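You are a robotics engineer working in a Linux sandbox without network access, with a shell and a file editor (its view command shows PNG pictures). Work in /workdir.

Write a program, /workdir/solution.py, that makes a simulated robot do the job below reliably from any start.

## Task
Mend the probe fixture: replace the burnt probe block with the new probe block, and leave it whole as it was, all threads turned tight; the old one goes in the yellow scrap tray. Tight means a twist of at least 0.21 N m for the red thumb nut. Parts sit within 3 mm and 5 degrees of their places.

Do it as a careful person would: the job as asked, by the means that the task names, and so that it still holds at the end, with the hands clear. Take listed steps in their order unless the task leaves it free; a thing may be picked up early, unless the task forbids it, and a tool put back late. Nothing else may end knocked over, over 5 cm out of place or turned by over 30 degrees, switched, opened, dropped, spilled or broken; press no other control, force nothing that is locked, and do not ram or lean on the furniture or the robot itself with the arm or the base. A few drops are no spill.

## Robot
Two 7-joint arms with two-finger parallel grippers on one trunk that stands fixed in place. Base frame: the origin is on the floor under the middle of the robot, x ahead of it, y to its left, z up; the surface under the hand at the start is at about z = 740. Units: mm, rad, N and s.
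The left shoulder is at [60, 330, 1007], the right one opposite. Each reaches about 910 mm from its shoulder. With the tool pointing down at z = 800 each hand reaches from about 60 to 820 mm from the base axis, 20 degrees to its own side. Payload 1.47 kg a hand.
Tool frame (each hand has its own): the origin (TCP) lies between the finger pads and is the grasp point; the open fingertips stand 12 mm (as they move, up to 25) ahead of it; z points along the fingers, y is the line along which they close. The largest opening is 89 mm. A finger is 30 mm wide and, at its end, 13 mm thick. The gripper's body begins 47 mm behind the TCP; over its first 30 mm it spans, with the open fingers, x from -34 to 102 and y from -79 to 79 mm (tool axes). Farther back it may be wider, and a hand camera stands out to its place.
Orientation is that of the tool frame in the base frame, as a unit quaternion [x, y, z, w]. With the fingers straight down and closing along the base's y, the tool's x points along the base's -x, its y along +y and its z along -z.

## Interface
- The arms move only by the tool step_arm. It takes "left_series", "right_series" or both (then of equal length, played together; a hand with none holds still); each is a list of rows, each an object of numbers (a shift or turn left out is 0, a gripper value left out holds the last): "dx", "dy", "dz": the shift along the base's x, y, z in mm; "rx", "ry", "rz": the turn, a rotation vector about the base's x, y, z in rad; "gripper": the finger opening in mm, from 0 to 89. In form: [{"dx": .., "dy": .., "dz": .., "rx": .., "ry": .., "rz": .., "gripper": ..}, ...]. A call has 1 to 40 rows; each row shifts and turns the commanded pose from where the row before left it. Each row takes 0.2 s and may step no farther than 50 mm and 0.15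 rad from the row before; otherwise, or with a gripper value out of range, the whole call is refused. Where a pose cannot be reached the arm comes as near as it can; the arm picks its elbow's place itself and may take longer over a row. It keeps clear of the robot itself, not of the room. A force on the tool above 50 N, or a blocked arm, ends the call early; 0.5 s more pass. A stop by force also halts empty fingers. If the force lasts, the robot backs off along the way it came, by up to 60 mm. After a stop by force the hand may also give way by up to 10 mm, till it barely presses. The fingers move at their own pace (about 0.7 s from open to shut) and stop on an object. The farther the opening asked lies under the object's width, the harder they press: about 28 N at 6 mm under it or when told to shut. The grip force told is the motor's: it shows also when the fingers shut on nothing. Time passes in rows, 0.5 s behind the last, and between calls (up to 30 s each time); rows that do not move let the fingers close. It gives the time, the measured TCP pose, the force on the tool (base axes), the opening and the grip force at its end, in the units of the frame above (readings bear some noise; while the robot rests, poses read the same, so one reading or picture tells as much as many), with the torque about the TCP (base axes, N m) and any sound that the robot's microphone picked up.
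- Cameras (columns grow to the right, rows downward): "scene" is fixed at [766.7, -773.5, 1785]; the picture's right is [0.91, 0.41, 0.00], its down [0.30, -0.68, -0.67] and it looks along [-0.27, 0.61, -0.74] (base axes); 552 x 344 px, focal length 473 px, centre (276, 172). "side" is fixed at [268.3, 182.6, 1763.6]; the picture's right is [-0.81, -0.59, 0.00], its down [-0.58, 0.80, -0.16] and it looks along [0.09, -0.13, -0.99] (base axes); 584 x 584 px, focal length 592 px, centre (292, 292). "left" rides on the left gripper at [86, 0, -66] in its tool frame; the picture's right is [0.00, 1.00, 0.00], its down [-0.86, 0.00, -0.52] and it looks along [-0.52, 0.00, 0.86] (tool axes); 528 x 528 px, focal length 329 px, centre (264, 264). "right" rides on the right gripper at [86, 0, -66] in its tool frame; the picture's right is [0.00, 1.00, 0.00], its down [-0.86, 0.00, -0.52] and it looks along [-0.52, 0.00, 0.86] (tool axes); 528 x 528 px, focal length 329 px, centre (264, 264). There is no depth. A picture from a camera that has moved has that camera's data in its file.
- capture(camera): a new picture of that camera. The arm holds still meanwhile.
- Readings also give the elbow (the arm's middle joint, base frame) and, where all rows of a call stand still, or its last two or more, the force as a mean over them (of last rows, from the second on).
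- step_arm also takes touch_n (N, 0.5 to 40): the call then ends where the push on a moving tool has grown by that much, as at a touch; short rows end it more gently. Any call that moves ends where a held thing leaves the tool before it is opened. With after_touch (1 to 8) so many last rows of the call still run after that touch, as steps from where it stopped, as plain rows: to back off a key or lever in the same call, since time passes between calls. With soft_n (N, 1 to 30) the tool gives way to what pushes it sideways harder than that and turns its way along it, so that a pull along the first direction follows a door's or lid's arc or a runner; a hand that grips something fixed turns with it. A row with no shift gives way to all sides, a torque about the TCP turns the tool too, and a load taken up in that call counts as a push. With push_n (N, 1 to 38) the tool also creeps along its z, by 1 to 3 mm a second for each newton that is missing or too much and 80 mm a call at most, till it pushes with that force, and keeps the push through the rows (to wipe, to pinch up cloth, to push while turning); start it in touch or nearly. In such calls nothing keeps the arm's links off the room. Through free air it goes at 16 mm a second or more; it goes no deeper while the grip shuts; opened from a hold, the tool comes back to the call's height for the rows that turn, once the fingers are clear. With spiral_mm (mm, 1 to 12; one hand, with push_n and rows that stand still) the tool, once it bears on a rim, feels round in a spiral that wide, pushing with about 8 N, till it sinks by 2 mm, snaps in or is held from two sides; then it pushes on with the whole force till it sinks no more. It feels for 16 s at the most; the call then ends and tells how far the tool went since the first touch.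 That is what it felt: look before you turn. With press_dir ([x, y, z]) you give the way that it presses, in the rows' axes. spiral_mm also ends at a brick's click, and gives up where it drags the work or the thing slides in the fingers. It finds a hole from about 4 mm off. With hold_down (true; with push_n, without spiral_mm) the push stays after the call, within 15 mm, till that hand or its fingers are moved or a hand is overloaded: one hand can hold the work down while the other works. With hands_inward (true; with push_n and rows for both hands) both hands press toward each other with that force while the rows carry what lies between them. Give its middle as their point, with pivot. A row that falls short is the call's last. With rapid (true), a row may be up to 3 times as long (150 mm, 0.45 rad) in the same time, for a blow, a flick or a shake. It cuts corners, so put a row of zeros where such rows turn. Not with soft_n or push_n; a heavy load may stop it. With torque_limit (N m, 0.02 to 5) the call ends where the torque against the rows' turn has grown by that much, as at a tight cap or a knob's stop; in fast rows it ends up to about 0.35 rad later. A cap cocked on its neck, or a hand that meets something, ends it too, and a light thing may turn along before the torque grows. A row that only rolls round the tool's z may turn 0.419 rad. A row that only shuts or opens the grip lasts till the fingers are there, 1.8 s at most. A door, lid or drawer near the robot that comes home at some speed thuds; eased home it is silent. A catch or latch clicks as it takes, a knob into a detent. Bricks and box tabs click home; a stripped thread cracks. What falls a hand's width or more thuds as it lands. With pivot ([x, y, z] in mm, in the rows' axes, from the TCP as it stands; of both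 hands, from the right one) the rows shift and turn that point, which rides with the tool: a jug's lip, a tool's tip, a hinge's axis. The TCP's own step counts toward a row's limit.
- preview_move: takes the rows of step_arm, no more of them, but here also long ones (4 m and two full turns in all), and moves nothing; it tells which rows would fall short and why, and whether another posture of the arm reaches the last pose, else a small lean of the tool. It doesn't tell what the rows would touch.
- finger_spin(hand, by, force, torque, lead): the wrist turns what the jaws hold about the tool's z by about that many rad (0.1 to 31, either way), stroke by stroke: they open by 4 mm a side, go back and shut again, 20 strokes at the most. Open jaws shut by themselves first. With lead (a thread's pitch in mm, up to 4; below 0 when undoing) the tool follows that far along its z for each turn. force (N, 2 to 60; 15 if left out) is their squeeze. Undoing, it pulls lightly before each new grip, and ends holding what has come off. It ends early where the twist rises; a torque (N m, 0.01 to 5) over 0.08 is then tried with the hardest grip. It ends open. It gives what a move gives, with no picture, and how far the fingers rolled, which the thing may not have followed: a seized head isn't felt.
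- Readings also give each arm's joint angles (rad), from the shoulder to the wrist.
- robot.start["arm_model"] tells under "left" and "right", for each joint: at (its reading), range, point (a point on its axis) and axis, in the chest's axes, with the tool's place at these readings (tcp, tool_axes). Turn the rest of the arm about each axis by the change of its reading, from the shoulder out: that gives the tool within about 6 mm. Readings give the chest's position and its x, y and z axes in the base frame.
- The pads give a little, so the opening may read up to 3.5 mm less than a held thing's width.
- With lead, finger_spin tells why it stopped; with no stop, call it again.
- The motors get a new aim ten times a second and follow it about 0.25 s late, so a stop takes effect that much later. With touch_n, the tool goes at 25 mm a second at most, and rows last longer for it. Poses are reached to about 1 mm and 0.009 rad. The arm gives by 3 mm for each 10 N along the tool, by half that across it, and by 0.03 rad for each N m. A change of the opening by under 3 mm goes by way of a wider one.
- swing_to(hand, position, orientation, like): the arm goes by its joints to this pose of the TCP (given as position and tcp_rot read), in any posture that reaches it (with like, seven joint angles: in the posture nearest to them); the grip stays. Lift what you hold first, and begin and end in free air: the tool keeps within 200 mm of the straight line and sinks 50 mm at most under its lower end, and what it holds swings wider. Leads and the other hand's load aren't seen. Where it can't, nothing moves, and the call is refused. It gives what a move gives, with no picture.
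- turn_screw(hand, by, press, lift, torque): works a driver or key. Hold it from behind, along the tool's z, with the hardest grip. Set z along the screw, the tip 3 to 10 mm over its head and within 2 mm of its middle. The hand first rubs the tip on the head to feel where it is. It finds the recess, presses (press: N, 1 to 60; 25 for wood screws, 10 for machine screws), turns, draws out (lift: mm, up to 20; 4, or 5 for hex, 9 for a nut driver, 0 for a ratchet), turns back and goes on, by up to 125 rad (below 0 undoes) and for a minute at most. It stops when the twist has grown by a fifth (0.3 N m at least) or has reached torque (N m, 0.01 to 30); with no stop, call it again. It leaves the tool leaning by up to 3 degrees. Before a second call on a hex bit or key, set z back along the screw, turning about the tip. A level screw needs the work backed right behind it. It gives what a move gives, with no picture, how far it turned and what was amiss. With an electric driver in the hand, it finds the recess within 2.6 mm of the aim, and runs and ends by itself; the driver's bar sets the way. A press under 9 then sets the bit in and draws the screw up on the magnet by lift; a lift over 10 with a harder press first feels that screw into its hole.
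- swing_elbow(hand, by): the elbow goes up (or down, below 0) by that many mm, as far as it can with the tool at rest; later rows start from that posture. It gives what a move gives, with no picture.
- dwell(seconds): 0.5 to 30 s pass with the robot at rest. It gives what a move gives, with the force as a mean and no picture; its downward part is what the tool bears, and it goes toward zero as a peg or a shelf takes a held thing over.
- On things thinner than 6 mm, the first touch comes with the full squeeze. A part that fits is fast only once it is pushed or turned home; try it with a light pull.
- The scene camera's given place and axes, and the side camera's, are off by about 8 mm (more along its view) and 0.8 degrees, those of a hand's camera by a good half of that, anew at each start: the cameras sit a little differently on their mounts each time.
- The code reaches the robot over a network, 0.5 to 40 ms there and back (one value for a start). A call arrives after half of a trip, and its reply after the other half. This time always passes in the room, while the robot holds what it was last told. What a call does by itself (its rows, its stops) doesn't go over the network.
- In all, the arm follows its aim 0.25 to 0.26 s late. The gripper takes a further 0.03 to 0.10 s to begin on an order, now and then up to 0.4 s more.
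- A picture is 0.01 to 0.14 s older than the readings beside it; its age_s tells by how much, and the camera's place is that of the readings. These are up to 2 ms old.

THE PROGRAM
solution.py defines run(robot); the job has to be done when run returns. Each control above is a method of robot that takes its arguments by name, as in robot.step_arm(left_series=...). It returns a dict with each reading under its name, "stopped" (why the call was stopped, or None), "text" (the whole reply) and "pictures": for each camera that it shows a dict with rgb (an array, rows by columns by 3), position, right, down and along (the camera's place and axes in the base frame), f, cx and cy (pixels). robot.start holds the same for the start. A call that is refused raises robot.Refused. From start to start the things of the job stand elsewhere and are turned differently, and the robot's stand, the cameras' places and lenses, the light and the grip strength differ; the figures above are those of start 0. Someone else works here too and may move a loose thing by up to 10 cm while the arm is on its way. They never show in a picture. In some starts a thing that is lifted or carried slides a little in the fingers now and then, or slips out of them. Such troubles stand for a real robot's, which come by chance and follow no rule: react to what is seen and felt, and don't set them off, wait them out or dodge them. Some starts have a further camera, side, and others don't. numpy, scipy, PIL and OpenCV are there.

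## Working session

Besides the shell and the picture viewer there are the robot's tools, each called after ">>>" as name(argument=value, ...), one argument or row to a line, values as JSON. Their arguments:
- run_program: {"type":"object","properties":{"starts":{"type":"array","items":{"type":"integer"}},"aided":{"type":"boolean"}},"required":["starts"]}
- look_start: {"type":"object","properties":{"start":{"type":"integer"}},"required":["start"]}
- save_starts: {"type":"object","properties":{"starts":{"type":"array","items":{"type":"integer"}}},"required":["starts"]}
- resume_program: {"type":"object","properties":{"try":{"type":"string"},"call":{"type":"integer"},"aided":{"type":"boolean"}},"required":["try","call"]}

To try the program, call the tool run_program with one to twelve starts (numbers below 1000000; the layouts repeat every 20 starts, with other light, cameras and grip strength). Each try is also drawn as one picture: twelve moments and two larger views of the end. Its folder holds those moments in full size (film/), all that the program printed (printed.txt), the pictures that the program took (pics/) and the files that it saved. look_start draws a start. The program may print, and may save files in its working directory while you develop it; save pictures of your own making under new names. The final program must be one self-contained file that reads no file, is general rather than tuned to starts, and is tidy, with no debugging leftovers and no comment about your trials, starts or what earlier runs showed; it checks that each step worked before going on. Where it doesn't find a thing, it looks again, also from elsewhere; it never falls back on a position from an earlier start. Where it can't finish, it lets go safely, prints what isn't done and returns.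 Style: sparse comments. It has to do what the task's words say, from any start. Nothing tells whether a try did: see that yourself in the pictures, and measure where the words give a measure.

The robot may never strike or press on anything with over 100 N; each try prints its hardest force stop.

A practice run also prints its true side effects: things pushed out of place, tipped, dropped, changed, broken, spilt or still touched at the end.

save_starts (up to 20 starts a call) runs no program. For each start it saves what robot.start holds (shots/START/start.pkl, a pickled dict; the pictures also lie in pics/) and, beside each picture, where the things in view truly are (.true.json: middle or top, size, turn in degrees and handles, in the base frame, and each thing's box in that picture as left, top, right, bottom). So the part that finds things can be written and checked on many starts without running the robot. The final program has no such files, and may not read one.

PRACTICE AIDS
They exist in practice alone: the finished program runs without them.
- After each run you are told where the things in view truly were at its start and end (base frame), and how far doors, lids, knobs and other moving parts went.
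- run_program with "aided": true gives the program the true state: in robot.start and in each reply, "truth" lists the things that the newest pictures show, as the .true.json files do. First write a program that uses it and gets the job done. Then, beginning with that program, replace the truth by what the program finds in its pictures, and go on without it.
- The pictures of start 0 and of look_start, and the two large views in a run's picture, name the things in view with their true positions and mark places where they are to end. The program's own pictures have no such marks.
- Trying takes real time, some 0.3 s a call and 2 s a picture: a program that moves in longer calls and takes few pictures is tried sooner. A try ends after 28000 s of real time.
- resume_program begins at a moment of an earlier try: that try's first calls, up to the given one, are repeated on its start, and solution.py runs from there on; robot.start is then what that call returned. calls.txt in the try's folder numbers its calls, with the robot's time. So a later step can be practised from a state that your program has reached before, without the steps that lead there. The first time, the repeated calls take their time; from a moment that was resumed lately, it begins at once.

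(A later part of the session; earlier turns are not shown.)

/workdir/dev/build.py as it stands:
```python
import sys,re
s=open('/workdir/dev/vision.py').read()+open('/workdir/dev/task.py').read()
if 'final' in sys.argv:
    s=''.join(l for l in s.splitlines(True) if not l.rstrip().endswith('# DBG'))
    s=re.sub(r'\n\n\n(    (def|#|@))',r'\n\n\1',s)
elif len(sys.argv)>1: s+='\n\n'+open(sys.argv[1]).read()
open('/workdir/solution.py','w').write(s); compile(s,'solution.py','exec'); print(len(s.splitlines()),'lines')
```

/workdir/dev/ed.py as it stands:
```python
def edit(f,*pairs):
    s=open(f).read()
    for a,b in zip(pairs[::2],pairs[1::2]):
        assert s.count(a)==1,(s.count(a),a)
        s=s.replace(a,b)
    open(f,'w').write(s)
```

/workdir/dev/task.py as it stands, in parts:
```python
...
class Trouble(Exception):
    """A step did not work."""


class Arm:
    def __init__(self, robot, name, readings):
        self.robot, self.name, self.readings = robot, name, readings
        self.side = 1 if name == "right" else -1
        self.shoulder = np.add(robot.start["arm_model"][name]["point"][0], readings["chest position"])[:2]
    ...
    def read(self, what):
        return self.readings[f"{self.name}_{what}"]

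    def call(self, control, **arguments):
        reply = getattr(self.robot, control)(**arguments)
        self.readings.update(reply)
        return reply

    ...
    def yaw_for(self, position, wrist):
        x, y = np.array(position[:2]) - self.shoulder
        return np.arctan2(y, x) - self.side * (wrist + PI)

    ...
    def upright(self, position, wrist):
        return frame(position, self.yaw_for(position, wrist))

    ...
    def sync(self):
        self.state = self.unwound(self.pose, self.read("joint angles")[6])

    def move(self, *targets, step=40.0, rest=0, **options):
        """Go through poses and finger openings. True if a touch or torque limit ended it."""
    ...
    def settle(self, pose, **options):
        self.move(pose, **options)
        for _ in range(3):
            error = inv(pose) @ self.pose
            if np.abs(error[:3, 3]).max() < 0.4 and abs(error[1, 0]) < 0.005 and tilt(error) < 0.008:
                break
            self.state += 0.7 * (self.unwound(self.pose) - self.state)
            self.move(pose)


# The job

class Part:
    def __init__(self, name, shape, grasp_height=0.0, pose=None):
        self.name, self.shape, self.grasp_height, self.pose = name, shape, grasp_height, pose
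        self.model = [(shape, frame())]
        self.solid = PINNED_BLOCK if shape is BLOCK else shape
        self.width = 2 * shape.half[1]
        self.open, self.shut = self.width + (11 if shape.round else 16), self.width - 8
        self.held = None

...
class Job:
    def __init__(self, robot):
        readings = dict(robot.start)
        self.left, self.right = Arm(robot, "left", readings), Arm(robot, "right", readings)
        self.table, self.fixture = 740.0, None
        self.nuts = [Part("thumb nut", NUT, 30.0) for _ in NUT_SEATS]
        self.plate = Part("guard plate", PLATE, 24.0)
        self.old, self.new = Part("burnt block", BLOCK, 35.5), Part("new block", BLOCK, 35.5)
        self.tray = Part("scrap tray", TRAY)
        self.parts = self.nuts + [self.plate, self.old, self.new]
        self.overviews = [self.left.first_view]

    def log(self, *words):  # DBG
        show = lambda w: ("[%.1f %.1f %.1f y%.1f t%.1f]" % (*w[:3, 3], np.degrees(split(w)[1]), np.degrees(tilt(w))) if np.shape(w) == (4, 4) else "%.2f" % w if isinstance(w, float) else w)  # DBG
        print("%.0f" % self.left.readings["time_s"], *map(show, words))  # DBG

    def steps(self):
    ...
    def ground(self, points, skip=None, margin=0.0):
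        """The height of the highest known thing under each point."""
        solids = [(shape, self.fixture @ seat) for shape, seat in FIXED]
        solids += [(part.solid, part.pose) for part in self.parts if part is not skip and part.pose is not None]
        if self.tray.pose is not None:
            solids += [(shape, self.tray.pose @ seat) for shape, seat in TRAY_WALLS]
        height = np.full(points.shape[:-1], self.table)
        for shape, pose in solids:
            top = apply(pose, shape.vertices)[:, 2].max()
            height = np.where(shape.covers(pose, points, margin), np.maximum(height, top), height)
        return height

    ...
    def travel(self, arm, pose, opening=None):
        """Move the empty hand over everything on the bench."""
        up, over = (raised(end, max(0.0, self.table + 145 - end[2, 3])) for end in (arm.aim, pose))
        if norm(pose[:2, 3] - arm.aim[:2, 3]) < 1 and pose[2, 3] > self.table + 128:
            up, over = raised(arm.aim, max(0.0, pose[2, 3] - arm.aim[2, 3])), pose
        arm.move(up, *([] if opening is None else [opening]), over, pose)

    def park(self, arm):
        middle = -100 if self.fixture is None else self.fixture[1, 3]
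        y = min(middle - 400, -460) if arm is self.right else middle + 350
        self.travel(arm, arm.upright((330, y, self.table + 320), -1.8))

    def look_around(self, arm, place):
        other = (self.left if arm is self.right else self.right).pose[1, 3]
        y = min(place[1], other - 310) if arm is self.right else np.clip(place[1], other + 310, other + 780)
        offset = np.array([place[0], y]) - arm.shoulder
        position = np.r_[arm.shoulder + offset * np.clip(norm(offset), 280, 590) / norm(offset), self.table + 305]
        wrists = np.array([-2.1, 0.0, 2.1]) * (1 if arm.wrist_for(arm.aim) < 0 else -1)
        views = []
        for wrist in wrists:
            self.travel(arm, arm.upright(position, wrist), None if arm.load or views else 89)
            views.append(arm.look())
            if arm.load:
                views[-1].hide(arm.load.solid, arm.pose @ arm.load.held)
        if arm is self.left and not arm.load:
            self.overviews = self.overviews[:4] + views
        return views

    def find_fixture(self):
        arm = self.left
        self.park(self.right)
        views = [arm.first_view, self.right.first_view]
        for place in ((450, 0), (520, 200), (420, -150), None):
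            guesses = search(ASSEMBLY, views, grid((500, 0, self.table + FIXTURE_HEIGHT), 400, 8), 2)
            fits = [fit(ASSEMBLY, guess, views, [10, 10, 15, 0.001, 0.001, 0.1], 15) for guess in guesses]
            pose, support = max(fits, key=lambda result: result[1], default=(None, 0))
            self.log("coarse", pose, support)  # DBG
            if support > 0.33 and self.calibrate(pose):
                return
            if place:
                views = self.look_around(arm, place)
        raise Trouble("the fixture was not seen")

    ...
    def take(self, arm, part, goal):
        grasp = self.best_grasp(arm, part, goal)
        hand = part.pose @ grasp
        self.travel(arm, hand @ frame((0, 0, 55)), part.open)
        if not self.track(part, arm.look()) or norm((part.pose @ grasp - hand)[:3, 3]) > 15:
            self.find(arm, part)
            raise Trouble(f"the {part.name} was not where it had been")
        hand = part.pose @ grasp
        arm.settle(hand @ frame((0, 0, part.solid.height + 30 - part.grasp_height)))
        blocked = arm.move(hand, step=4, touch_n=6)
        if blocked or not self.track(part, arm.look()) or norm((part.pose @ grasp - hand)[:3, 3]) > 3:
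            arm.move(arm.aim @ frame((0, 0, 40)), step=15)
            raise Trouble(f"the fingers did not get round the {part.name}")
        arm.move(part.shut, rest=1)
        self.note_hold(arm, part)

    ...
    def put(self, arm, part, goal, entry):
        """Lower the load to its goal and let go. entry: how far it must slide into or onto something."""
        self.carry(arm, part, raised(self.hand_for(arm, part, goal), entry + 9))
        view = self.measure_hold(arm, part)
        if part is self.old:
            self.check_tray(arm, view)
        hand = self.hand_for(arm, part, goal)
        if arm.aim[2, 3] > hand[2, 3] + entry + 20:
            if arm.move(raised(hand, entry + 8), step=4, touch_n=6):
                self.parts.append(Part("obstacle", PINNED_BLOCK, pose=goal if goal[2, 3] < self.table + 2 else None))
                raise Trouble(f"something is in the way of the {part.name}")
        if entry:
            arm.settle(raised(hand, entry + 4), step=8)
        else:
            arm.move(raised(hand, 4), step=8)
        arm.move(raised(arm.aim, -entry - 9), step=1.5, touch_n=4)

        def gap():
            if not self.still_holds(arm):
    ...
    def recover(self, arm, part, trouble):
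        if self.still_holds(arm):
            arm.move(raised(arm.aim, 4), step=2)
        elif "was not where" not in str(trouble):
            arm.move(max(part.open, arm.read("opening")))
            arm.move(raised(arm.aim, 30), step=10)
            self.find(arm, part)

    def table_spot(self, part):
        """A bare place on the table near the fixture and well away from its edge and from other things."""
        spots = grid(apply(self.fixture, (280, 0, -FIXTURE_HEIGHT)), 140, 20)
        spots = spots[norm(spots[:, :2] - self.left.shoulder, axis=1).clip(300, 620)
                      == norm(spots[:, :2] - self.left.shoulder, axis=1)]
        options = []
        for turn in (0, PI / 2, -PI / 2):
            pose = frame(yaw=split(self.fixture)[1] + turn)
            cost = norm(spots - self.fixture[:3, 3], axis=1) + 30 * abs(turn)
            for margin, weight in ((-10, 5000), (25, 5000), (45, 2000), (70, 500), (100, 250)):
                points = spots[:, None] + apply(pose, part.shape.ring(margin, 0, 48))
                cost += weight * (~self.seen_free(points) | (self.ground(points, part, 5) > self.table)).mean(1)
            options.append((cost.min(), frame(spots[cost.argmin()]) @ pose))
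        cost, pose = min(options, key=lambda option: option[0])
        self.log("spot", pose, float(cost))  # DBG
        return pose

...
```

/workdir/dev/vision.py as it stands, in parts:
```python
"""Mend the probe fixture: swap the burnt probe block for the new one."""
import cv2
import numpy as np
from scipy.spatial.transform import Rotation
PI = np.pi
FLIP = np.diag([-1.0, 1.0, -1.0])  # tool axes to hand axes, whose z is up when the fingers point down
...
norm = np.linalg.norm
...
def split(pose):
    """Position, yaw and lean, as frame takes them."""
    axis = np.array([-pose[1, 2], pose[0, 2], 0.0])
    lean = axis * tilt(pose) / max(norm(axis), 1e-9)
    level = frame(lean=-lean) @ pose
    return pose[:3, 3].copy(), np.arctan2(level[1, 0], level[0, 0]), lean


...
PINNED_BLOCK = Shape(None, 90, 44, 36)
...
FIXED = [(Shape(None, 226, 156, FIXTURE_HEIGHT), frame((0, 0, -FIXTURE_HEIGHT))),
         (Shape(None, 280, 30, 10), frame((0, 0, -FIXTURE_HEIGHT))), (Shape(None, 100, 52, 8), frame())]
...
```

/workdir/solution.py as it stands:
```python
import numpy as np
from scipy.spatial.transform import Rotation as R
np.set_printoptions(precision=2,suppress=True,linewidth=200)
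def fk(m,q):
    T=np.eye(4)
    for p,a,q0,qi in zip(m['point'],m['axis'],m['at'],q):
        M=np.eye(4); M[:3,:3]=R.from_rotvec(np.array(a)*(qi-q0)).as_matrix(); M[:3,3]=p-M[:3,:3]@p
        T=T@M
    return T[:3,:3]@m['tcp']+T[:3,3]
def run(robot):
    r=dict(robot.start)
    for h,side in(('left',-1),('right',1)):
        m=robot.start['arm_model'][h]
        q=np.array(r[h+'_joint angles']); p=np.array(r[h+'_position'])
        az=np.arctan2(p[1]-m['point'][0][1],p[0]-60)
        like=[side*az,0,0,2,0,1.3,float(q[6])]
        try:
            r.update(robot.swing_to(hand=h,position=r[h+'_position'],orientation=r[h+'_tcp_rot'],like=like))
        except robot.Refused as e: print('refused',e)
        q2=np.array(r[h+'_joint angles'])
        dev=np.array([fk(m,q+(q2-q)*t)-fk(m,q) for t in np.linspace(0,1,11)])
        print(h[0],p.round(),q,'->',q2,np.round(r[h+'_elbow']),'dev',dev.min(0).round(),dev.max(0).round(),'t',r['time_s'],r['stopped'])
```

>>> run_program(
  starts=[51,11,35,31,15,47],
  aided=true,
)

```text
start 51: the program ran to its end; ended at 3 s after 2 calls; force stops 0; side effects: none; picture: runs/019_start51/film.png
truly, at the start (base frame, mm): new probe block middle [717.0, 349.0, 758.0], turned 124.0 degrees; guard plate middle [497.0, 70.0, 817.0], turned -90.0 degrees; red thumb nut middle [497.0, 142.0, 832.0], turned -90.0 degrees; red thumb nut middle [497.0, -2.0, 832.0], turned -90.0 degrees; burnt probe block middle [497.0, 70.0, 808.0], turned -90.0 degrees; scrap tray top [497.0, -210.0, 744.0], turned -90.0 degrees; yellow scrap tray middle [497.0, -210.0, 754.0], turned -90.0 degrees
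truly, at the end (base frame, mm): new probe block middle [717.0, 349.0, 758.0], turned 124.0 degrees; guard plate middle [497.0, 70.0, 817.0], turned -90.0 degrees; red thumb nut middle [497.0, 142.0, 832.0], turned -90.0 degrees; red thumb nut middle [497.0, -2.0, 832.0], turned -90.0 degrees; burnt probe block middle [497.0, 70.0, 808.0], turned -90.0 degrees; scrap tray top [497.0, -210.0, 744.0], turned -90.0 degrees; yellow scrap tray middle [497.0, -210.0, 754.0], turned -90.0 degrees
l [ 386.  255. 1052.] [ 1.41 -0.84 -0.8   2.22 -0.56  1.58 -2.34] -> [ 0.75 -0.55 -0.4   2.26 -0.21  1.4  -2.7 ] [  -7.  419. 1281.] dev [-6. -0. -0.] [ 0.  3. 14.] t 1.5 None
r [ 372. -121. 1092.] [ 1.02 -0.37 -0.35  2.03 -0.12  1.47 -2.43] -> [ 0.76 -0.35 -0.14  2.03 -0.05  1.46 -2.51] [  29. -368. 1300.] dev [-0. -0. -0.] [0. 0. 1.] t 2.6 None

start 11: the program ran to its end; ended at 3 s after 2 calls; force stops 0; side effects: none; picture: runs/019_start11/film.png
truly, at the start (base frame, mm): new probe block middle [717.0, 349.0, 758.0], turned 124.0 degrees; guard plate middle [497.0, 70.0, 817.0], turned -90.0 degrees; red thumb nut middle [497.0, 142.0, 832.0], turned -90.0 degrees; red thumb nut middle [497.0, -2.0, 832.0], turned -90.0 degrees; burnt probe block middle [497.0, 70.0, 808.0], turned -90.0 degrees; scrap tray top [497.0, -210.0, 744.0], turned -90.0 degrees; yellow scrap tray middle [497.0, -210.0, 754.0], turned -90.0 degrees
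truly, at the end (base frame, mm): new probe block middle [717.0, 349.0, 758.0], turned 124.0 degrees; guard plate middle [497.0, 70.0, 817.0], turned -90.0 degrees; red thumb nut middle [497.0, 142.0, 832.0], turned -90.0 degrees; red thumb nut middle [497.0, -2.0, 832.0], turned -90.0 degrees; burnt probe block middle [497.0, 70.0, 808.0], turned -90.0 degrees; scrap tray top [497.0, -210.0, 744.0], turned -90.0 degrees; yellow scrap tray middle [497.0, -210.0, 754.0], turned -90.0 degrees
l [ 514.  350. 1037.] [-1.52 -0.39  1.27  1.92  0.38  1.36  2.79] -> [-0.6  -0.09  0.53  1.93  0.05  1.3   3.06] [  92.  317. 1302.] dev [-5. -2. -1.] [ 0.  1. 28.] t 1.8 None
r [ 375. -113. 1090.] [ 0.97 -0.34 -0.3   2.01 -0.1   1.45 -2.44] -> [ 0.76 -0.33 -0.13  2.02 -0.04  1.45 -2.5 ] [  33. -364. 1299.] dev [-0. -0. -1.] [0. 0. 0.] t 2.9 None

start 35: the program ran to its end; ended at 2 s after 2 calls; force stops 0; side effects: none; picture: runs/019_start35/film.png
truly, at the start (base frame, mm): new probe block middle [470.0, 127.0, 758.0], turned 16.0 degrees; guard plate middle [397.0, -130.0, 817.0], turned -90.0 degrees; red thumb nut middle [397.0, -58.0, 832.0], turned -90.0 degrees; red thumb nut middle [397.0, -202.0, 832.0], turned -90.0 degrees; burnt probe block middle [397.0, -130.0, 808.0], turned -90.0 degrees; scrap tray top [397.0, -410.0, 744.0], turned -90.0 degrees; leaflet middle [645.0, -267.0, 873.0], turned -93.0 degrees; yellow scrap tray middle [397.0, -410.0, 754.0], turned -90.0 degrees
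truly, at the end (base frame, mm): new probe block middle [470.0, 127.0, 758.0], turned 16.0 degrees; guard plate middle [397.0, -130.0, 817.0], turned -90.0 degrees; red thumb nut middle [397.0, -58.0, 832.0], turned -90.0 degrees; red thumb nut middle [397.0, -202.0, 832.0], turned -90.0 degrees; burnt probe block middle [397.0, -130.0, 808.0], turned -90.0 degrees; scrap tray top [397.0, -410.0, 744.0], turned -90.0 degrees; leaflet middle [645.0, -267.0, 873.0], turned -93.0 degrees; yellow scrap tray middle [397.0, -410.0, 754.0], turned -90.0 degrees
l [ 498.   -3. 1052.] [ 0.38  0.26  0.33  1.48 -0.09  1.41 -2.43] -> [ 0.38  0.27  0.33  1.48 -0.09  1.41 -2.43] [ 170.  269. 1276.] dev [ 0. -0. -1.] [0. 0. 0.] t 0.8 None
r [ 359. -292. 1114.] [ 1.31 -0.88 -0.66  2.1  -0.5   1.77 -2.41] -> [ 0.76 -0.65 -0.41  2.13 -0.24  1.62 -2.73] [ -27. -444. 1268.] dev [-6. -1. -0.] [0. 1. 7.] t 2.2 None

start 31: the program ran to its end; ended at 3 s after 2 calls; force stops 0; side effects: none; picture: runs/019_start31/film.png
truly, at the start (base frame, mm): new probe block middle [717.0, 349.0, 758.0], turned 124.0 degrees; guard plate middle [497.0, 70.0, 817.0], turned -90.0 degrees; red thumb nut middle [497.0, 142.0, 832.0], turned -90.0 degrees; red thumb nut middle [497.0, -2.0, 832.0], turned -90.0 degrees; burnt probe block middle [497.0, 70.0, 808.0], turned -90.0 degrees; scrap tray top [497.0, -210.0, 744.0], turned -90.0 degrees; yellow scrap tray middle [497.0, -210.0, 754.0], turned -90.0 degrees
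truly, at the end (base frame, mm): new probe block middle [717.0, 349.0, 758.0], turned 124.0 degrees; guard plate middle [497.0, 70.0, 817.0], turned -90.0 degrees; red thumb nut middle [497.0, 142.0, 832.0], turned -90.0 degrees; red thumb nut middle [497.0, -2.0, 832.0], turned -90.0 degrees; burnt probe block middle [497.0, 70.0, 808.0], turned -90.0 degrees; scrap tray top [497.0, -210.0, 744.0], turned -90.0 degrees; yellow scrap tray middle [497.0, -210.0, 754.0], turned -90.0 degrees
l [ 383.  260. 1103.] [ 1.45 -0.83 -0.75  2.08 -0.54  1.72 -2.33] -> [ 0.78 -0.55 -0.4   2.11 -0.21  1.54 -2.71] [  -9.  422. 1279.] dev [-8.  0. -0.] [ 0.  4. 12.] t 1.6 None
r [ 374. -116. 1115.] [ 0.96 -0.34 -0.29  1.94 -0.09  1.52 -2.45] -> [ 0.76 -0.32 -0.13  1.94 -0.04  1.52 -2.5 ] [  32. -363. 1302.] dev [-0. -0. -1.] [0. 0. 0.] t 2.5 None

start 15: the program ran to its end; ended at 2 s after 2 calls; force stops 0; side effects: none; picture: runs/019_start15/film.png
truly, at the start (base frame, mm): new probe block middle [470.0, 127.0, 758.0], turned 16.0 degrees; guard plate middle [397.0, -130.0, 817.0], turned -90.0 degrees; red thumb nut middle [397.0, -58.0, 832.0], turned -90.0 degrees; red thumb nut middle [397.0, -202.0, 832.0], turned -90.0 degrees; burnt probe block middle [397.0, -130.0, 808.0], turned -90.0 degrees; scrap tray top [397.0, -410.0, 744.0], turned -90.0 degrees; yellow scrap tray middle [397.0, -410.0, 754.0], turned -90.0 degrees; leaflet middle [645.0, -268.0, 873.0], turned -93.0 degrees; blue power relay middle [447.0, -610.0, 755.0], turned -78.0 degrees
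truly, at the end (base frame, mm): new probe block middle [470.0, 127.0, 758.0], turned 16.0 degrees; guard plate middle [397.0, -130.0, 817.0], turned -90.0 degrees; red thumb nut middle [397.0, -58.0, 832.0], turned -90.0 degrees; red thumb nut middle [397.0, -202.0, 832.0], turned -90.0 degrees; burnt probe block middle [397.0, -130.0, 808.0], turned -90.0 degrees; scrap tray top [397.0, -410.0, 744.0], turned -90.0 degrees; yellow scrap tray middle [397.0, -410.0, 754.0], turned -90.0 degrees; leaflet middle [645.0, -268.0, 873.0], turned -93.0 degrees; blue power relay middle [447.0, -610.0, 755.0], turned -78.0 degrees
l [ 389.   48. 1061.] [ 0.59 -0.16  0.11  1.94  0.02  1.36 -2.45] -> [ 0.69 -0.16  0.02  1.94  0.    1.36 -2.44] [  66.  324. 1305.] dev [-0. -1.  0.] [0. 0. 1.] t 0.9 None
r [ 390. -394. 1075.] [-1.05 -0.64  0.61  2.17  0.35  1.51  2.59] -> [-0.51 -0.5   0.24  2.19  0.12  1.45  2.83] [ -19. -270. 1290.] dev [-3.  0. -1.] [0. 1. 6.] t 2.2 None

start 47: the program ran to its end; ended at 2 s after 2 calls; force stops 0; side effects: none; picture: runs/019_start47/film.png
truly, at the start (base frame, mm): new probe block middle [522.0, 127.0, 758.0], turned 121.0 degrees; guard plate middle [397.0, -80.0, 817.0], turned -90.0 degrees; red thumb nut middle [397.0, -8.0, 832.0], turned -90.0 degrees; red thumb nut middle [397.0, -152.0, 832.0], turned -90.0 degrees; burnt probe block middle [397.0, -80.0, 808.0], turned -90.0 degrees; scrap tray top [397.0, -360.0, 744.0], turned -90.0 degrees; yellow scrap tray middle [397.0, -360.0, 754.0], turned -90.0 degrees
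truly, at the end (base frame, mm): new probe block middle [522.0, 127.0, 758.0], turned 121.0 degrees; guard plate middle [397.0, -80.0, 817.0], turned -90.0 degrees; red thumb nut middle [397.0, -8.0, 832.0], turned -90.0 degrees; red thumb nut middle [397.0, -152.0, 832.0], turned -90.0 degrees; burnt probe block middle [397.0, -80.0, 808.0], turned -90.0 degrees; scrap tray top [397.0, -360.0, 744.0], turned -90.0 degrees; yellow scrap tray middle [397.0, -360.0, 754.0], turned -90.0 degrees
l [ 380.   95. 1102.] [ 0.87 -0.28 -0.2   1.93 -0.05  1.48 -2.46] -> [ 0.87 -0.28 -0.2   1.93 -0.05  1.48 -2.46] [  46.  361. 1302.] dev [0. 0. 0.] [0. 0. 0.] t 0.8 None
r [ 339. -195. 1127.] [ 1.11 -0.62 -0.43  2.07 -0.25  1.65 -2.41] -> [ 0.88 -0.57 -0.29  2.08 -0.15  1.62 -2.51] [  -0. -428. 1282.] dev [-1. -1. -0.] [0. 0. 1.] t 1.8 None
```

```bash
cd /workdir && python3 - <<'E'
s=open('solution.py').read()
s=s[:s.index('def run')]+'''
def run(robot):
    r=dict(robot.start)
    for h,side in(('right',1),('left',-1)):
        m=robot.start['arm_model'][h]
        q=np.array(r[h+'_joint angles']); p=np.array(r[h+'_position'])
        az=np.arctan2(p[1]-m['point'][0][1],p[0]-60)
        w=float(np.clip(q[6],-2,2))
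        yaw=az-side*(w+np.pi)
        quat=R.from_matrix(R.from_rotvec([0,0,yaw]).as_matrix()@np.diag([-1,1,-1])).as_quat().tolist()
        like=[side*az,0,0,2,0,1.3,w]
        try:
            r.update(robot.swing_to(hand=h,position=r[h+'_position'],orientation=quat,like=like))
        except robot.Refused as e: print('refused',e)
        q2=np.array(r[h+'_joint angles'])
        dev=np.array([fk(m,q+(q2-q)*t)-fk(m,q) for t in np.linspace(0,1,11)])
        print(h[0],p.round(),q,'->',q2,np.round(r[h+'_elbow']),'dev',np.abs(dev).max().round(),r['stopped'])
        try:
            r.update(robot.swing_elbow(hand=h,by=200))
        except robot.Refused as e: print('refused',e)
        print('   up',np.array(r[h+'_joint angles']),np.round(r[h+'_elbow']),r['stopped'],r['text'].split('\\n')[-1][:150])
'''
open('solution.py','w').write(s)
E
```

```text
(no output)
```

>>> run_program(
  starts=[51,11,35],
  aided=true,
)

```text
start 51: the program ran to its end; ended at 5 s after 4 calls; force stops 0; side effects: none; picture: runs/020_start51/film.png
truly, at the start (base frame, mm): new probe block middle [717.0, 349.0, 758.0], turned 124.0 degrees; guard plate middle [497.0, 70.0, 817.0], turned -90.0 degrees; red thumb nut middle [497.0, 142.0, 832.0], turned -90.0 degrees; red thumb nut middle [497.0, -2.0, 832.0], turned -90.0 degrees; burnt probe block middle [497.0, 70.0, 808.0], turned -90.0 degrees; scrap tray top [497.0, -210.0, 744.0], turned -90.0 degrees; yellow scrap tray middle [497.0, -210.0, 754.0], turned -90.0 degrees
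truly, at the end (base frame, mm): new probe block middle [717.0, 349.0, 758.0], turned 124.0 degrees; guard plate middle [497.0, 70.0, 817.0], turned -90.0 degrees; red thumb nut middle [497.0, 142.0, 832.0], turned -90.0 degrees; red thumb nut middle [497.0, -2.0, 832.0], turned -90.0 degrees; burnt probe block middle [497.0, 70.0, 808.0], turned -90.0 degrees; scrap tray top [497.0, -210.0, 744.0], turned -90.0 degrees; yellow scrap tray middle [497.0, -210.0, 754.0], turned -90.0 degrees
r [ 372. -121. 1092.] [ 1.02 -0.37 -0.35  2.03 -0.12  1.47 -2.43] -> [ 0.61 -0.35 -0.02  2.03 -0.01  1.46 -1.99] [  21. -357. 1298.] dev 2.0 None
   up [ 0.61 -0.35 -0.02  2.03 -0.01  1.46 -1.99] [  22. -361. 1300.] None chest axes: [[1.0, 0.0, 0.0], [0.0, 1.0, 0.0], [0.0, 0.0, 1.0]]
l [ 386.  255. 1052.] [ 1.41 -0.84 -0.8   2.22 -0.56  1.58 -2.34] -> [ 0.24 -0.49 -0.01  2.26 -0.01  1.37 -1.99] [ -28.  354. 1294.] dev 33.0 None
   up [ 0.25 -0.49 -0.01  2.26 -0.01  1.37 -1.99] [ -28.  354. 1294.] None chest axes: [[1.0, 0.0, 0.0], [0.0, 1.0, 0.0], [0.0, 0.0, 1.0]]

start 11: the program ran to its end; ended at 5 s after 4 calls; force stops 0; side effects: none; picture: runs/020_start11/film.png
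truly, at the start (base frame, mm): new probe block middle [717.0, 349.0, 758.0], turned 124.0 degrees; guard plate middle [497.0, 70.0, 817.0], turned -90.0 degrees; red thumb nut middle [497.0, 142.0, 832.0], turned -90.0 degrees; red thumb nut middle [497.0, -2.0, 832.0], turned -90.0 degrees; burnt probe block middle [497.0, 70.0, 808.0], turned -90.0 degrees; scrap tray top [497.0, -210.0, 744.0], turned -90.0 degrees; yellow scrap tray middle [497.0, -210.0, 754.0], turned -90.0 degrees
truly, at the end (base frame, mm): new probe block middle [717.0, 349.0, 758.0], turned 124.0 degrees; guard plate middle [497.0, 70.0, 817.0], turned -90.0 degrees; red thumb nut middle [497.0, 142.0, 832.0], turned -90.0 degrees; red thumb nut middle [497.0, -2.0, 832.0], turned -90.0 degrees; burnt probe block middle [497.0, 70.0, 808.0], turned -90.0 degrees; scrap tray top [497.0, -210.0, 744.0], turned -90.0 degrees; yellow scrap tray middle [497.0, -210.0, 754.0], turned -90.0 degrees
r [ 375. -113. 1090.] [ 0.97 -0.34 -0.3   2.01 -0.1   1.45 -2.44] -> [ 0.63 -0.33 -0.03  2.02 -0.01  1.44 -1.99] [  28. -357. 1300.] dev 2.0 None
   up [ 0.64 -0.33 -0.03  2.02 -0.01  1.44 -2.  ] [  28. -357. 1300.] None chest axes: [[1.0, 0.0, 0.0], [0.0, 1.0, 0.0], [0.0, 0.0, 1.0]]
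l [ 514.  350. 1037.] [-1.52 -0.39  1.27  1.92  0.38  1.36  2.79] -> [-0.19 -0.09  0.14  1.93  0.01  1.29  1.99] [  91.  327. 1302.] dev 42.0 None
   up [-0.19 -0.09  0.14  1.94  0.01  1.29  1.99] [  87.  329. 1305.] None chest axes: [[1.0, 0.0, 0.0], [0.0, 1.0, 0.0], [0.0, 0.0, 1.0]]

start 35: the program ran to its end; ended at 5 s after 4 calls; force stops 0; side effects: none; picture: runs/020_start35/film.png
truly, at the start (base frame, mm): new probe block middle [470.0, 127.0, 758.0], turned 16.0 degrees; guard plate middle [397.0, -130.0, 817.0], turned -90.0 degrees; red thumb nut middle [397.0, -58.0, 832.0], turned -90.0 degrees; red thumb nut middle [397.0, -202.0, 832.0], turned -90.0 degrees; burnt probe block middle [397.0, -130.0, 808.0], turned -90.0 degrees; scrap tray top [397.0, -410.0, 744.0], turned -90.0 degrees; leaflet middle [645.0, -267.0, 873.0], turned -93.0 degrees; yellow scrap tray middle [397.0, -410.0, 754.0], turned -90.0 degrees
truly, at the end (base frame, mm): new probe block middle [470.0, 127.0, 758.0], turned 16.0 degrees; guard plate middle [397.0, -130.0, 817.0], turned -90.0 degrees; red thumb nut middle [397.0, -58.0, 832.0], turned -90.0 degrees; red thumb nut middle [397.0, -202.0, 832.0], turned -90.0 degrees; burnt probe block middle [397.0, -130.0, 808.0], turned -90.0 degrees; scrap tray top [397.0, -410.0, 744.0], turned -90.0 degrees; leaflet middle [645.0, -267.0, 873.0], turned -93.0 degrees; yellow scrap tray middle [397.0, -410.0, 754.0], turned -90.0 degrees
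r [ 359. -291. 1114.] [ 1.31 -0.88 -0.66  2.1  -0.5   1.77 -2.41] -> [ 0.16 -0.58 -0.02  2.14 -0.01  1.58 -1.99] [ -55. -350. 1280.] dev 25.0 None
   up [ 0.16 -0.58 -0.02  2.14 -0.01  1.58 -1.99] [ -55. -350. 1280.] None chest axes: [[1.0, 0.0, 0.0], [0.0, 1.0, 0.0], [0.0, 0.0, 1.0]]
l [ 498.   -3. 1052.] [ 0.38  0.26  0.33  1.48 -0.09  1.41 -2.43] -> [ 0.56  0.26  0.11  1.48 -0.03  1.41 -1.98] [ 164.  259. 1273.] dev 1.0 None
   up [ 0.55  0.26  0.11  1.48 -0.03  1.41 -1.98] [ 164.  259. 1273.] None chest axes: [[1.0, 0.0, 0.0], [0.0, 1.0, 0.0], [0.0, 0.0, 1.0]]
```

```bash
cd /workdir && sed -n 300,316p dev/task.py; grep -l "807.8" runs/01[678]*/printed.txt; grep -B12 -A22 "found thumb nut" runs/018_start37/printed.txt | cut -c1-170 | head -70; grep -h -B3 TROUBLE runs/01[5678]*/printed.txt | grep -B3 "left the tool\|slipped" | cut -c1-120
```

```text
        place = part.pose[:3, 3] if place is None else place
        for shift in ((0, 0), (-90, 110), (90, 110), (-90, -110), (90, -110), (0, 260)):
            centre = np.r_[place[:2] + shift, 0]
            if self.recognise(part, self.look_around(arm, centre), centre, 300):
                return
        raise Trouble(f"the {part.name} was not found")

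    def recognise(self, part, views, centre, radius):
        spots = grid(centre, radius, 5 if part.shape.round else 7)
        spots[:, 2] = self.table if part is self.tray else self.ground(spots, part)
        others = [other.pose[:3, 3] for other in self.parts
                  if other is not part and other.shape is part.shape and other.pose is not None]
        results = []
        for guess in search(part.model, views, spots, 5) + [self.fixture] * (part.shape is BLOCK):
            if guess is self.fixture:
                pose, support = fit(BLOCK_IN_POCKET, guess, views, UNMOVED, 1.5)
            else:
runs/017_start39/printed.txt
425   gap 0.13 [ 0.3 -0.4] [0.3, 0.3, -0.4]
425   gap 0.13 [ 0.3 -0.4] [0.3, 0.3, -0.4]
425   gap 0.13 [ 0.3 -0.4] [0.3, 0.3, -0.4]
429   track guard plate [396.9 -30.9 811.8 y90.0 t0.1] 0.99
429 == screw the first nut tight elbows 1281.90 1245.50
429   grasp thumb nut [0.0 0.0 30.0 y90.2 t0.0] 0.43 0.64
434   track thumb nut [461.1 43.7 790.2 y85.7 t0.0] 0.11
445   candidate thumb nut [459.3 16.6 790.2 y0.0 t0.0] [456.5 16.8 792.1 y179.2 t0.0] 0.97 True
445   candidate thumb nut [449.3 -98.4 809.3 y0.0 t0.0] [449.8 -102.5 792.5 y164.8 t0.0] 0.85 True
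445   candidate thumb nut [359.3 11.6 790.2 y0.0 t0.0] [355.9 -2.0 777.3 y156.7 t46.2] 0.26 True
445   candidate thumb nut [679.3 -113.4 740.2 y0.0 t0.0] [679.0 -109.1 740.5 y14.5 t0.0] 0.35 True
445   candidate thumb nut [659.3 -168.4 740.2 y0.0 t0.0] [656.7 -162.1 739.1 y8.8 t0.0] 0.20 True
445 found thumb nut [456.5 16.8 792.1 y179.2 t0.0]
445 TROUBLE the thumb nut was not where it had been
445   grasp thumb nut [0.0 0.0 30.0 y0.7 t0.0] 0.58 0.67
452   track thumb nut [456.8 17.0 791.4 y-178.7 t0.0] 1.00
458   track thumb nut [456.8 17.3 790.5 y-177.8 t0.1] 0.90
460   holds thumb nut [-0.0 0.0 -31.1 y0.0 t0.1] 28.00 28.10
464   in hand [0.5 0.6 -31.3 y-0.0 t0.1] 0.90 28.00 28.20
470   gap 0.20 [0.2 0.1] [0.9, 0.2, -0.3]
470   gap 0.20 [0.2 0.1] [0.9, 0.2, -0.3]
470   gap 0.20 [0.2 0.1] [0.9, 0.2, -0.3]
473   track thumb nut [396.6 41.5 828.1 y89.6 t0.2] 1.00
486   pull -2.90 0.00 27.10
549   torque stop at stroke 8 0.80
567   spin 0.38 1 41.20 |fingers rolled: 0.716|strokes: 2|stopped: the twist at the wrist rose to the torque asked for
581   spin 0.33 2 42.50 |fingers rolled: 0.367|strokes: 2|stopped: the twist at the wrist rose to the torque asked for
587   track thumb nut [396.6 41.1 822.0 y90.0 t0.1] 1.00
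587 == screw the second nut tight elbows 1298.00 1245.50
587   grasp thumb nut [0.0 0.0 30.0 y90.2 t0.0] 0.77 0.84
592   track thumb nut [449.6 -102.9 790.1 y89.4 t0.0] 1.00
596   track thumb nut [449.6 -103.0 789.9 y87.0 t0.1] 0.96
598   holds thumb nut [-0.4 0.0 -30.2 y0.0 t0.1] 28.00 27.10
603   in hand [-0.2 1.1 -30.1 y-0.0 t0.1] 0.92 28.00 27.00
608   gap -0.89 [-0.2 -0.3] [0.3, -0.5, -0.2]
244   track guard plate [396.4 -79.5 812.3 y89.9 t0.2] 0.99
250   track guard plate [396.3 -79.5 812.3 y89.9 t0.2] 0.97
252   holds guard plate [0.4 0.0 -25.5 y0.0 t0.1] 55.70 27.70
257 TROUBLE stopped in row 13 (left hand): the held thing left the tool; the commanded pose is now the measured one
--
378   track guard plate [467.9 277.8 739.8 y179.9 t0.4] 1.00
383   track guard plate [467.8 277.9 739.8 y180.0 t0.3] 0.97
384   holds guard plate [0.1 0.0 -24.2 y0.0 t0.1] 55.90 22.50
387 TROUBLE stopped in row 9 (left hand): the held thing left the tool; the commanded pose is now the measured one
--
250   track guard plate [496.5 70.9 812.3 y90.0 t0.2] 0.99
255   track guard plate [496.8 70.9 812.6 y90.0 t0.1] 0.99
257   holds guard plate [-0.5 0.0 -23.4 y0.0 t0.0] 56.30 22.00
265 TROUBLE the guard plate slipped
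--
372   track guard plate [456.7 341.4 740.2 y89.9 t0.1] 0.99
376   track guard plate [456.6 341.5 740.0 y89.8 t0.1] 1.00
378   holds guard plate [0.3 0.0 -23.6 y0.0 t0.1] 56.20 22.00
380 TROUBLE the guard plate slipped
--
369   track guard plate [477.4 290.8 740.0 y90.0 t0.2] 1.00
374   track guard plate [477.1 291.0 739.7 y89.9 t0.1] 1.00
376   holds guard plate [0.6 0.0 -23.6 y0.0 t0.5] 56.10 21.90
384 TROUBLE stopped in row 25 (left hand): the held thing left the tool; the commanded pose is now the measured one
--
243   track guard plate [397.4 -79.3 812.1 y90.0 t0.1] 0.99
248   track guard plate [397.3 -79.2 812.4 y90.0 t0.1] 0.99
250   holds guard plate [-0.1 0.0 -24.0 y0.0 t0.4] 56.00 23.30
255 TROUBLE stopped in row 16 (left hand): the held thing left the tool; the commanded pose is now the measured one
```

```bash
cd /workdir && cat dev/ed.py && cp dev/task.py my/task_018.py && cp dev/vision.py my/vision_018.py && python3 - <<'E'
import sys; sys.path.insert(0,'dev')
from ed import edit
edit('dev/task.py',
'''    """A step did not work."""

''','''    """A step did not work."""


class Moved(Trouble):
    """A thing was found anew in another place."""

''',
'''            self.move(pose)


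# The job''','''            self.move(pose)

    def straighten(self):
        """Bring the elbow over the line from shoulder to hand, where it needs least room."""
        position, wrist = self.read("position"), float(np.clip(self.read("joint angles")[6], -2, 2))
        orientation = Rotation.from_matrix(self.upright(position, wrist)[:3, :3] @ FLIP).as_quat().tolist()
        posture = [float(self.side * self.yaw_for(position, -PI)), 0, 0, 2, 0, 1.3, wrist]
        with suppress(self.robot.Refused):
            self.call("swing_to", hand=self.name, position=position, orientation=orientation, like=posture)
        self.sync()


# The job''',
'''        y = min(middle - 400, -460) if arm is self.right else middle + 350
        self.travel(arm, arm.upright((330, y, self.table + 320), -1.8))
''','''        place = (330, min(middle - 400, -460)) if arm is self.right else (490, middle + 350)
        self.travel(arm, arm.upright((*place, self.table + 300), -1.8))
        arm.straighten()
''',
'np.clip(norm(offset), 280, 590)','np.clip(norm(offset), 420, 590)',
'''        self.park(self.right)
        views = [arm.first_view''','''        self.park(self.right)
        arm.straighten()
        views = [arm.first_view''',
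'''            raise Trouble(f"the {part.name} was not where it had been")''','''            raise Moved(f"the {part.name} was not where it had been")''',
'''        elif "was not where" not in str(trouble):''','''        elif not isinstance(trouble, Moved):''',
'''                self.parts.append(Part("obstacle", PINNED_BLOCK, pose=goal if goal[2, 3] < self.table + 2 else None))
''','''                if goal[2, 3] < self.table + 2:
                    self.obstacles.append((PINNED_BLOCK, goal))
''',
'''        self.overviews = [self.left.first_view]
''','''        self.obstacles = []
        self.overviews = [self.left.first_view]
''',
'''        solids = [(shape, self.fixture @ seat) for shape, seat in FIXED]
''','''        solids = [(shape, self.fixture @ seat) for shape, seat in FIXED] + self.obstacles
''',
'''        print("%.0f" % self.left.readings["time_s"], *map(show, words))  # DBG
''','''        print("%.0f" % self.left.readings["time_s"], *map(show, words), file=open("log.txt", "a"))  # DBG
        if words[0] == "TROUBLE": print("%.0f" % self.left.readings["time_s"], str(words[1])[:70])  # DBG
''',
'''        spots = spots[norm(spots[:, :2] - self.left.shoulder, axis=1).clip(300, 620)
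                      == norm(spots[:, :2] - self.left.shoulder, axis=1)]
''','''        reach = norm(spots[:, :2] - self.left.shoulder, axis=1)
        spots = spots[(reach > 320) & (reach < 620)]
''')
edit('dev/vision.py','import cv2\n','from contextlib import suppress\n\nimport cv2\n')
E
python3 dev/build.py dev/tail.py
```

```text
def edit(f,*pairs):
    s=open(f).read()
    for a,b in zip(pairs[::2],pairs[1::2]):
        assert s.count(a)==1,(s.count(a),a)
        s=s.replace(a,b)
    open(f,'w').write(s)
1001 lines
```

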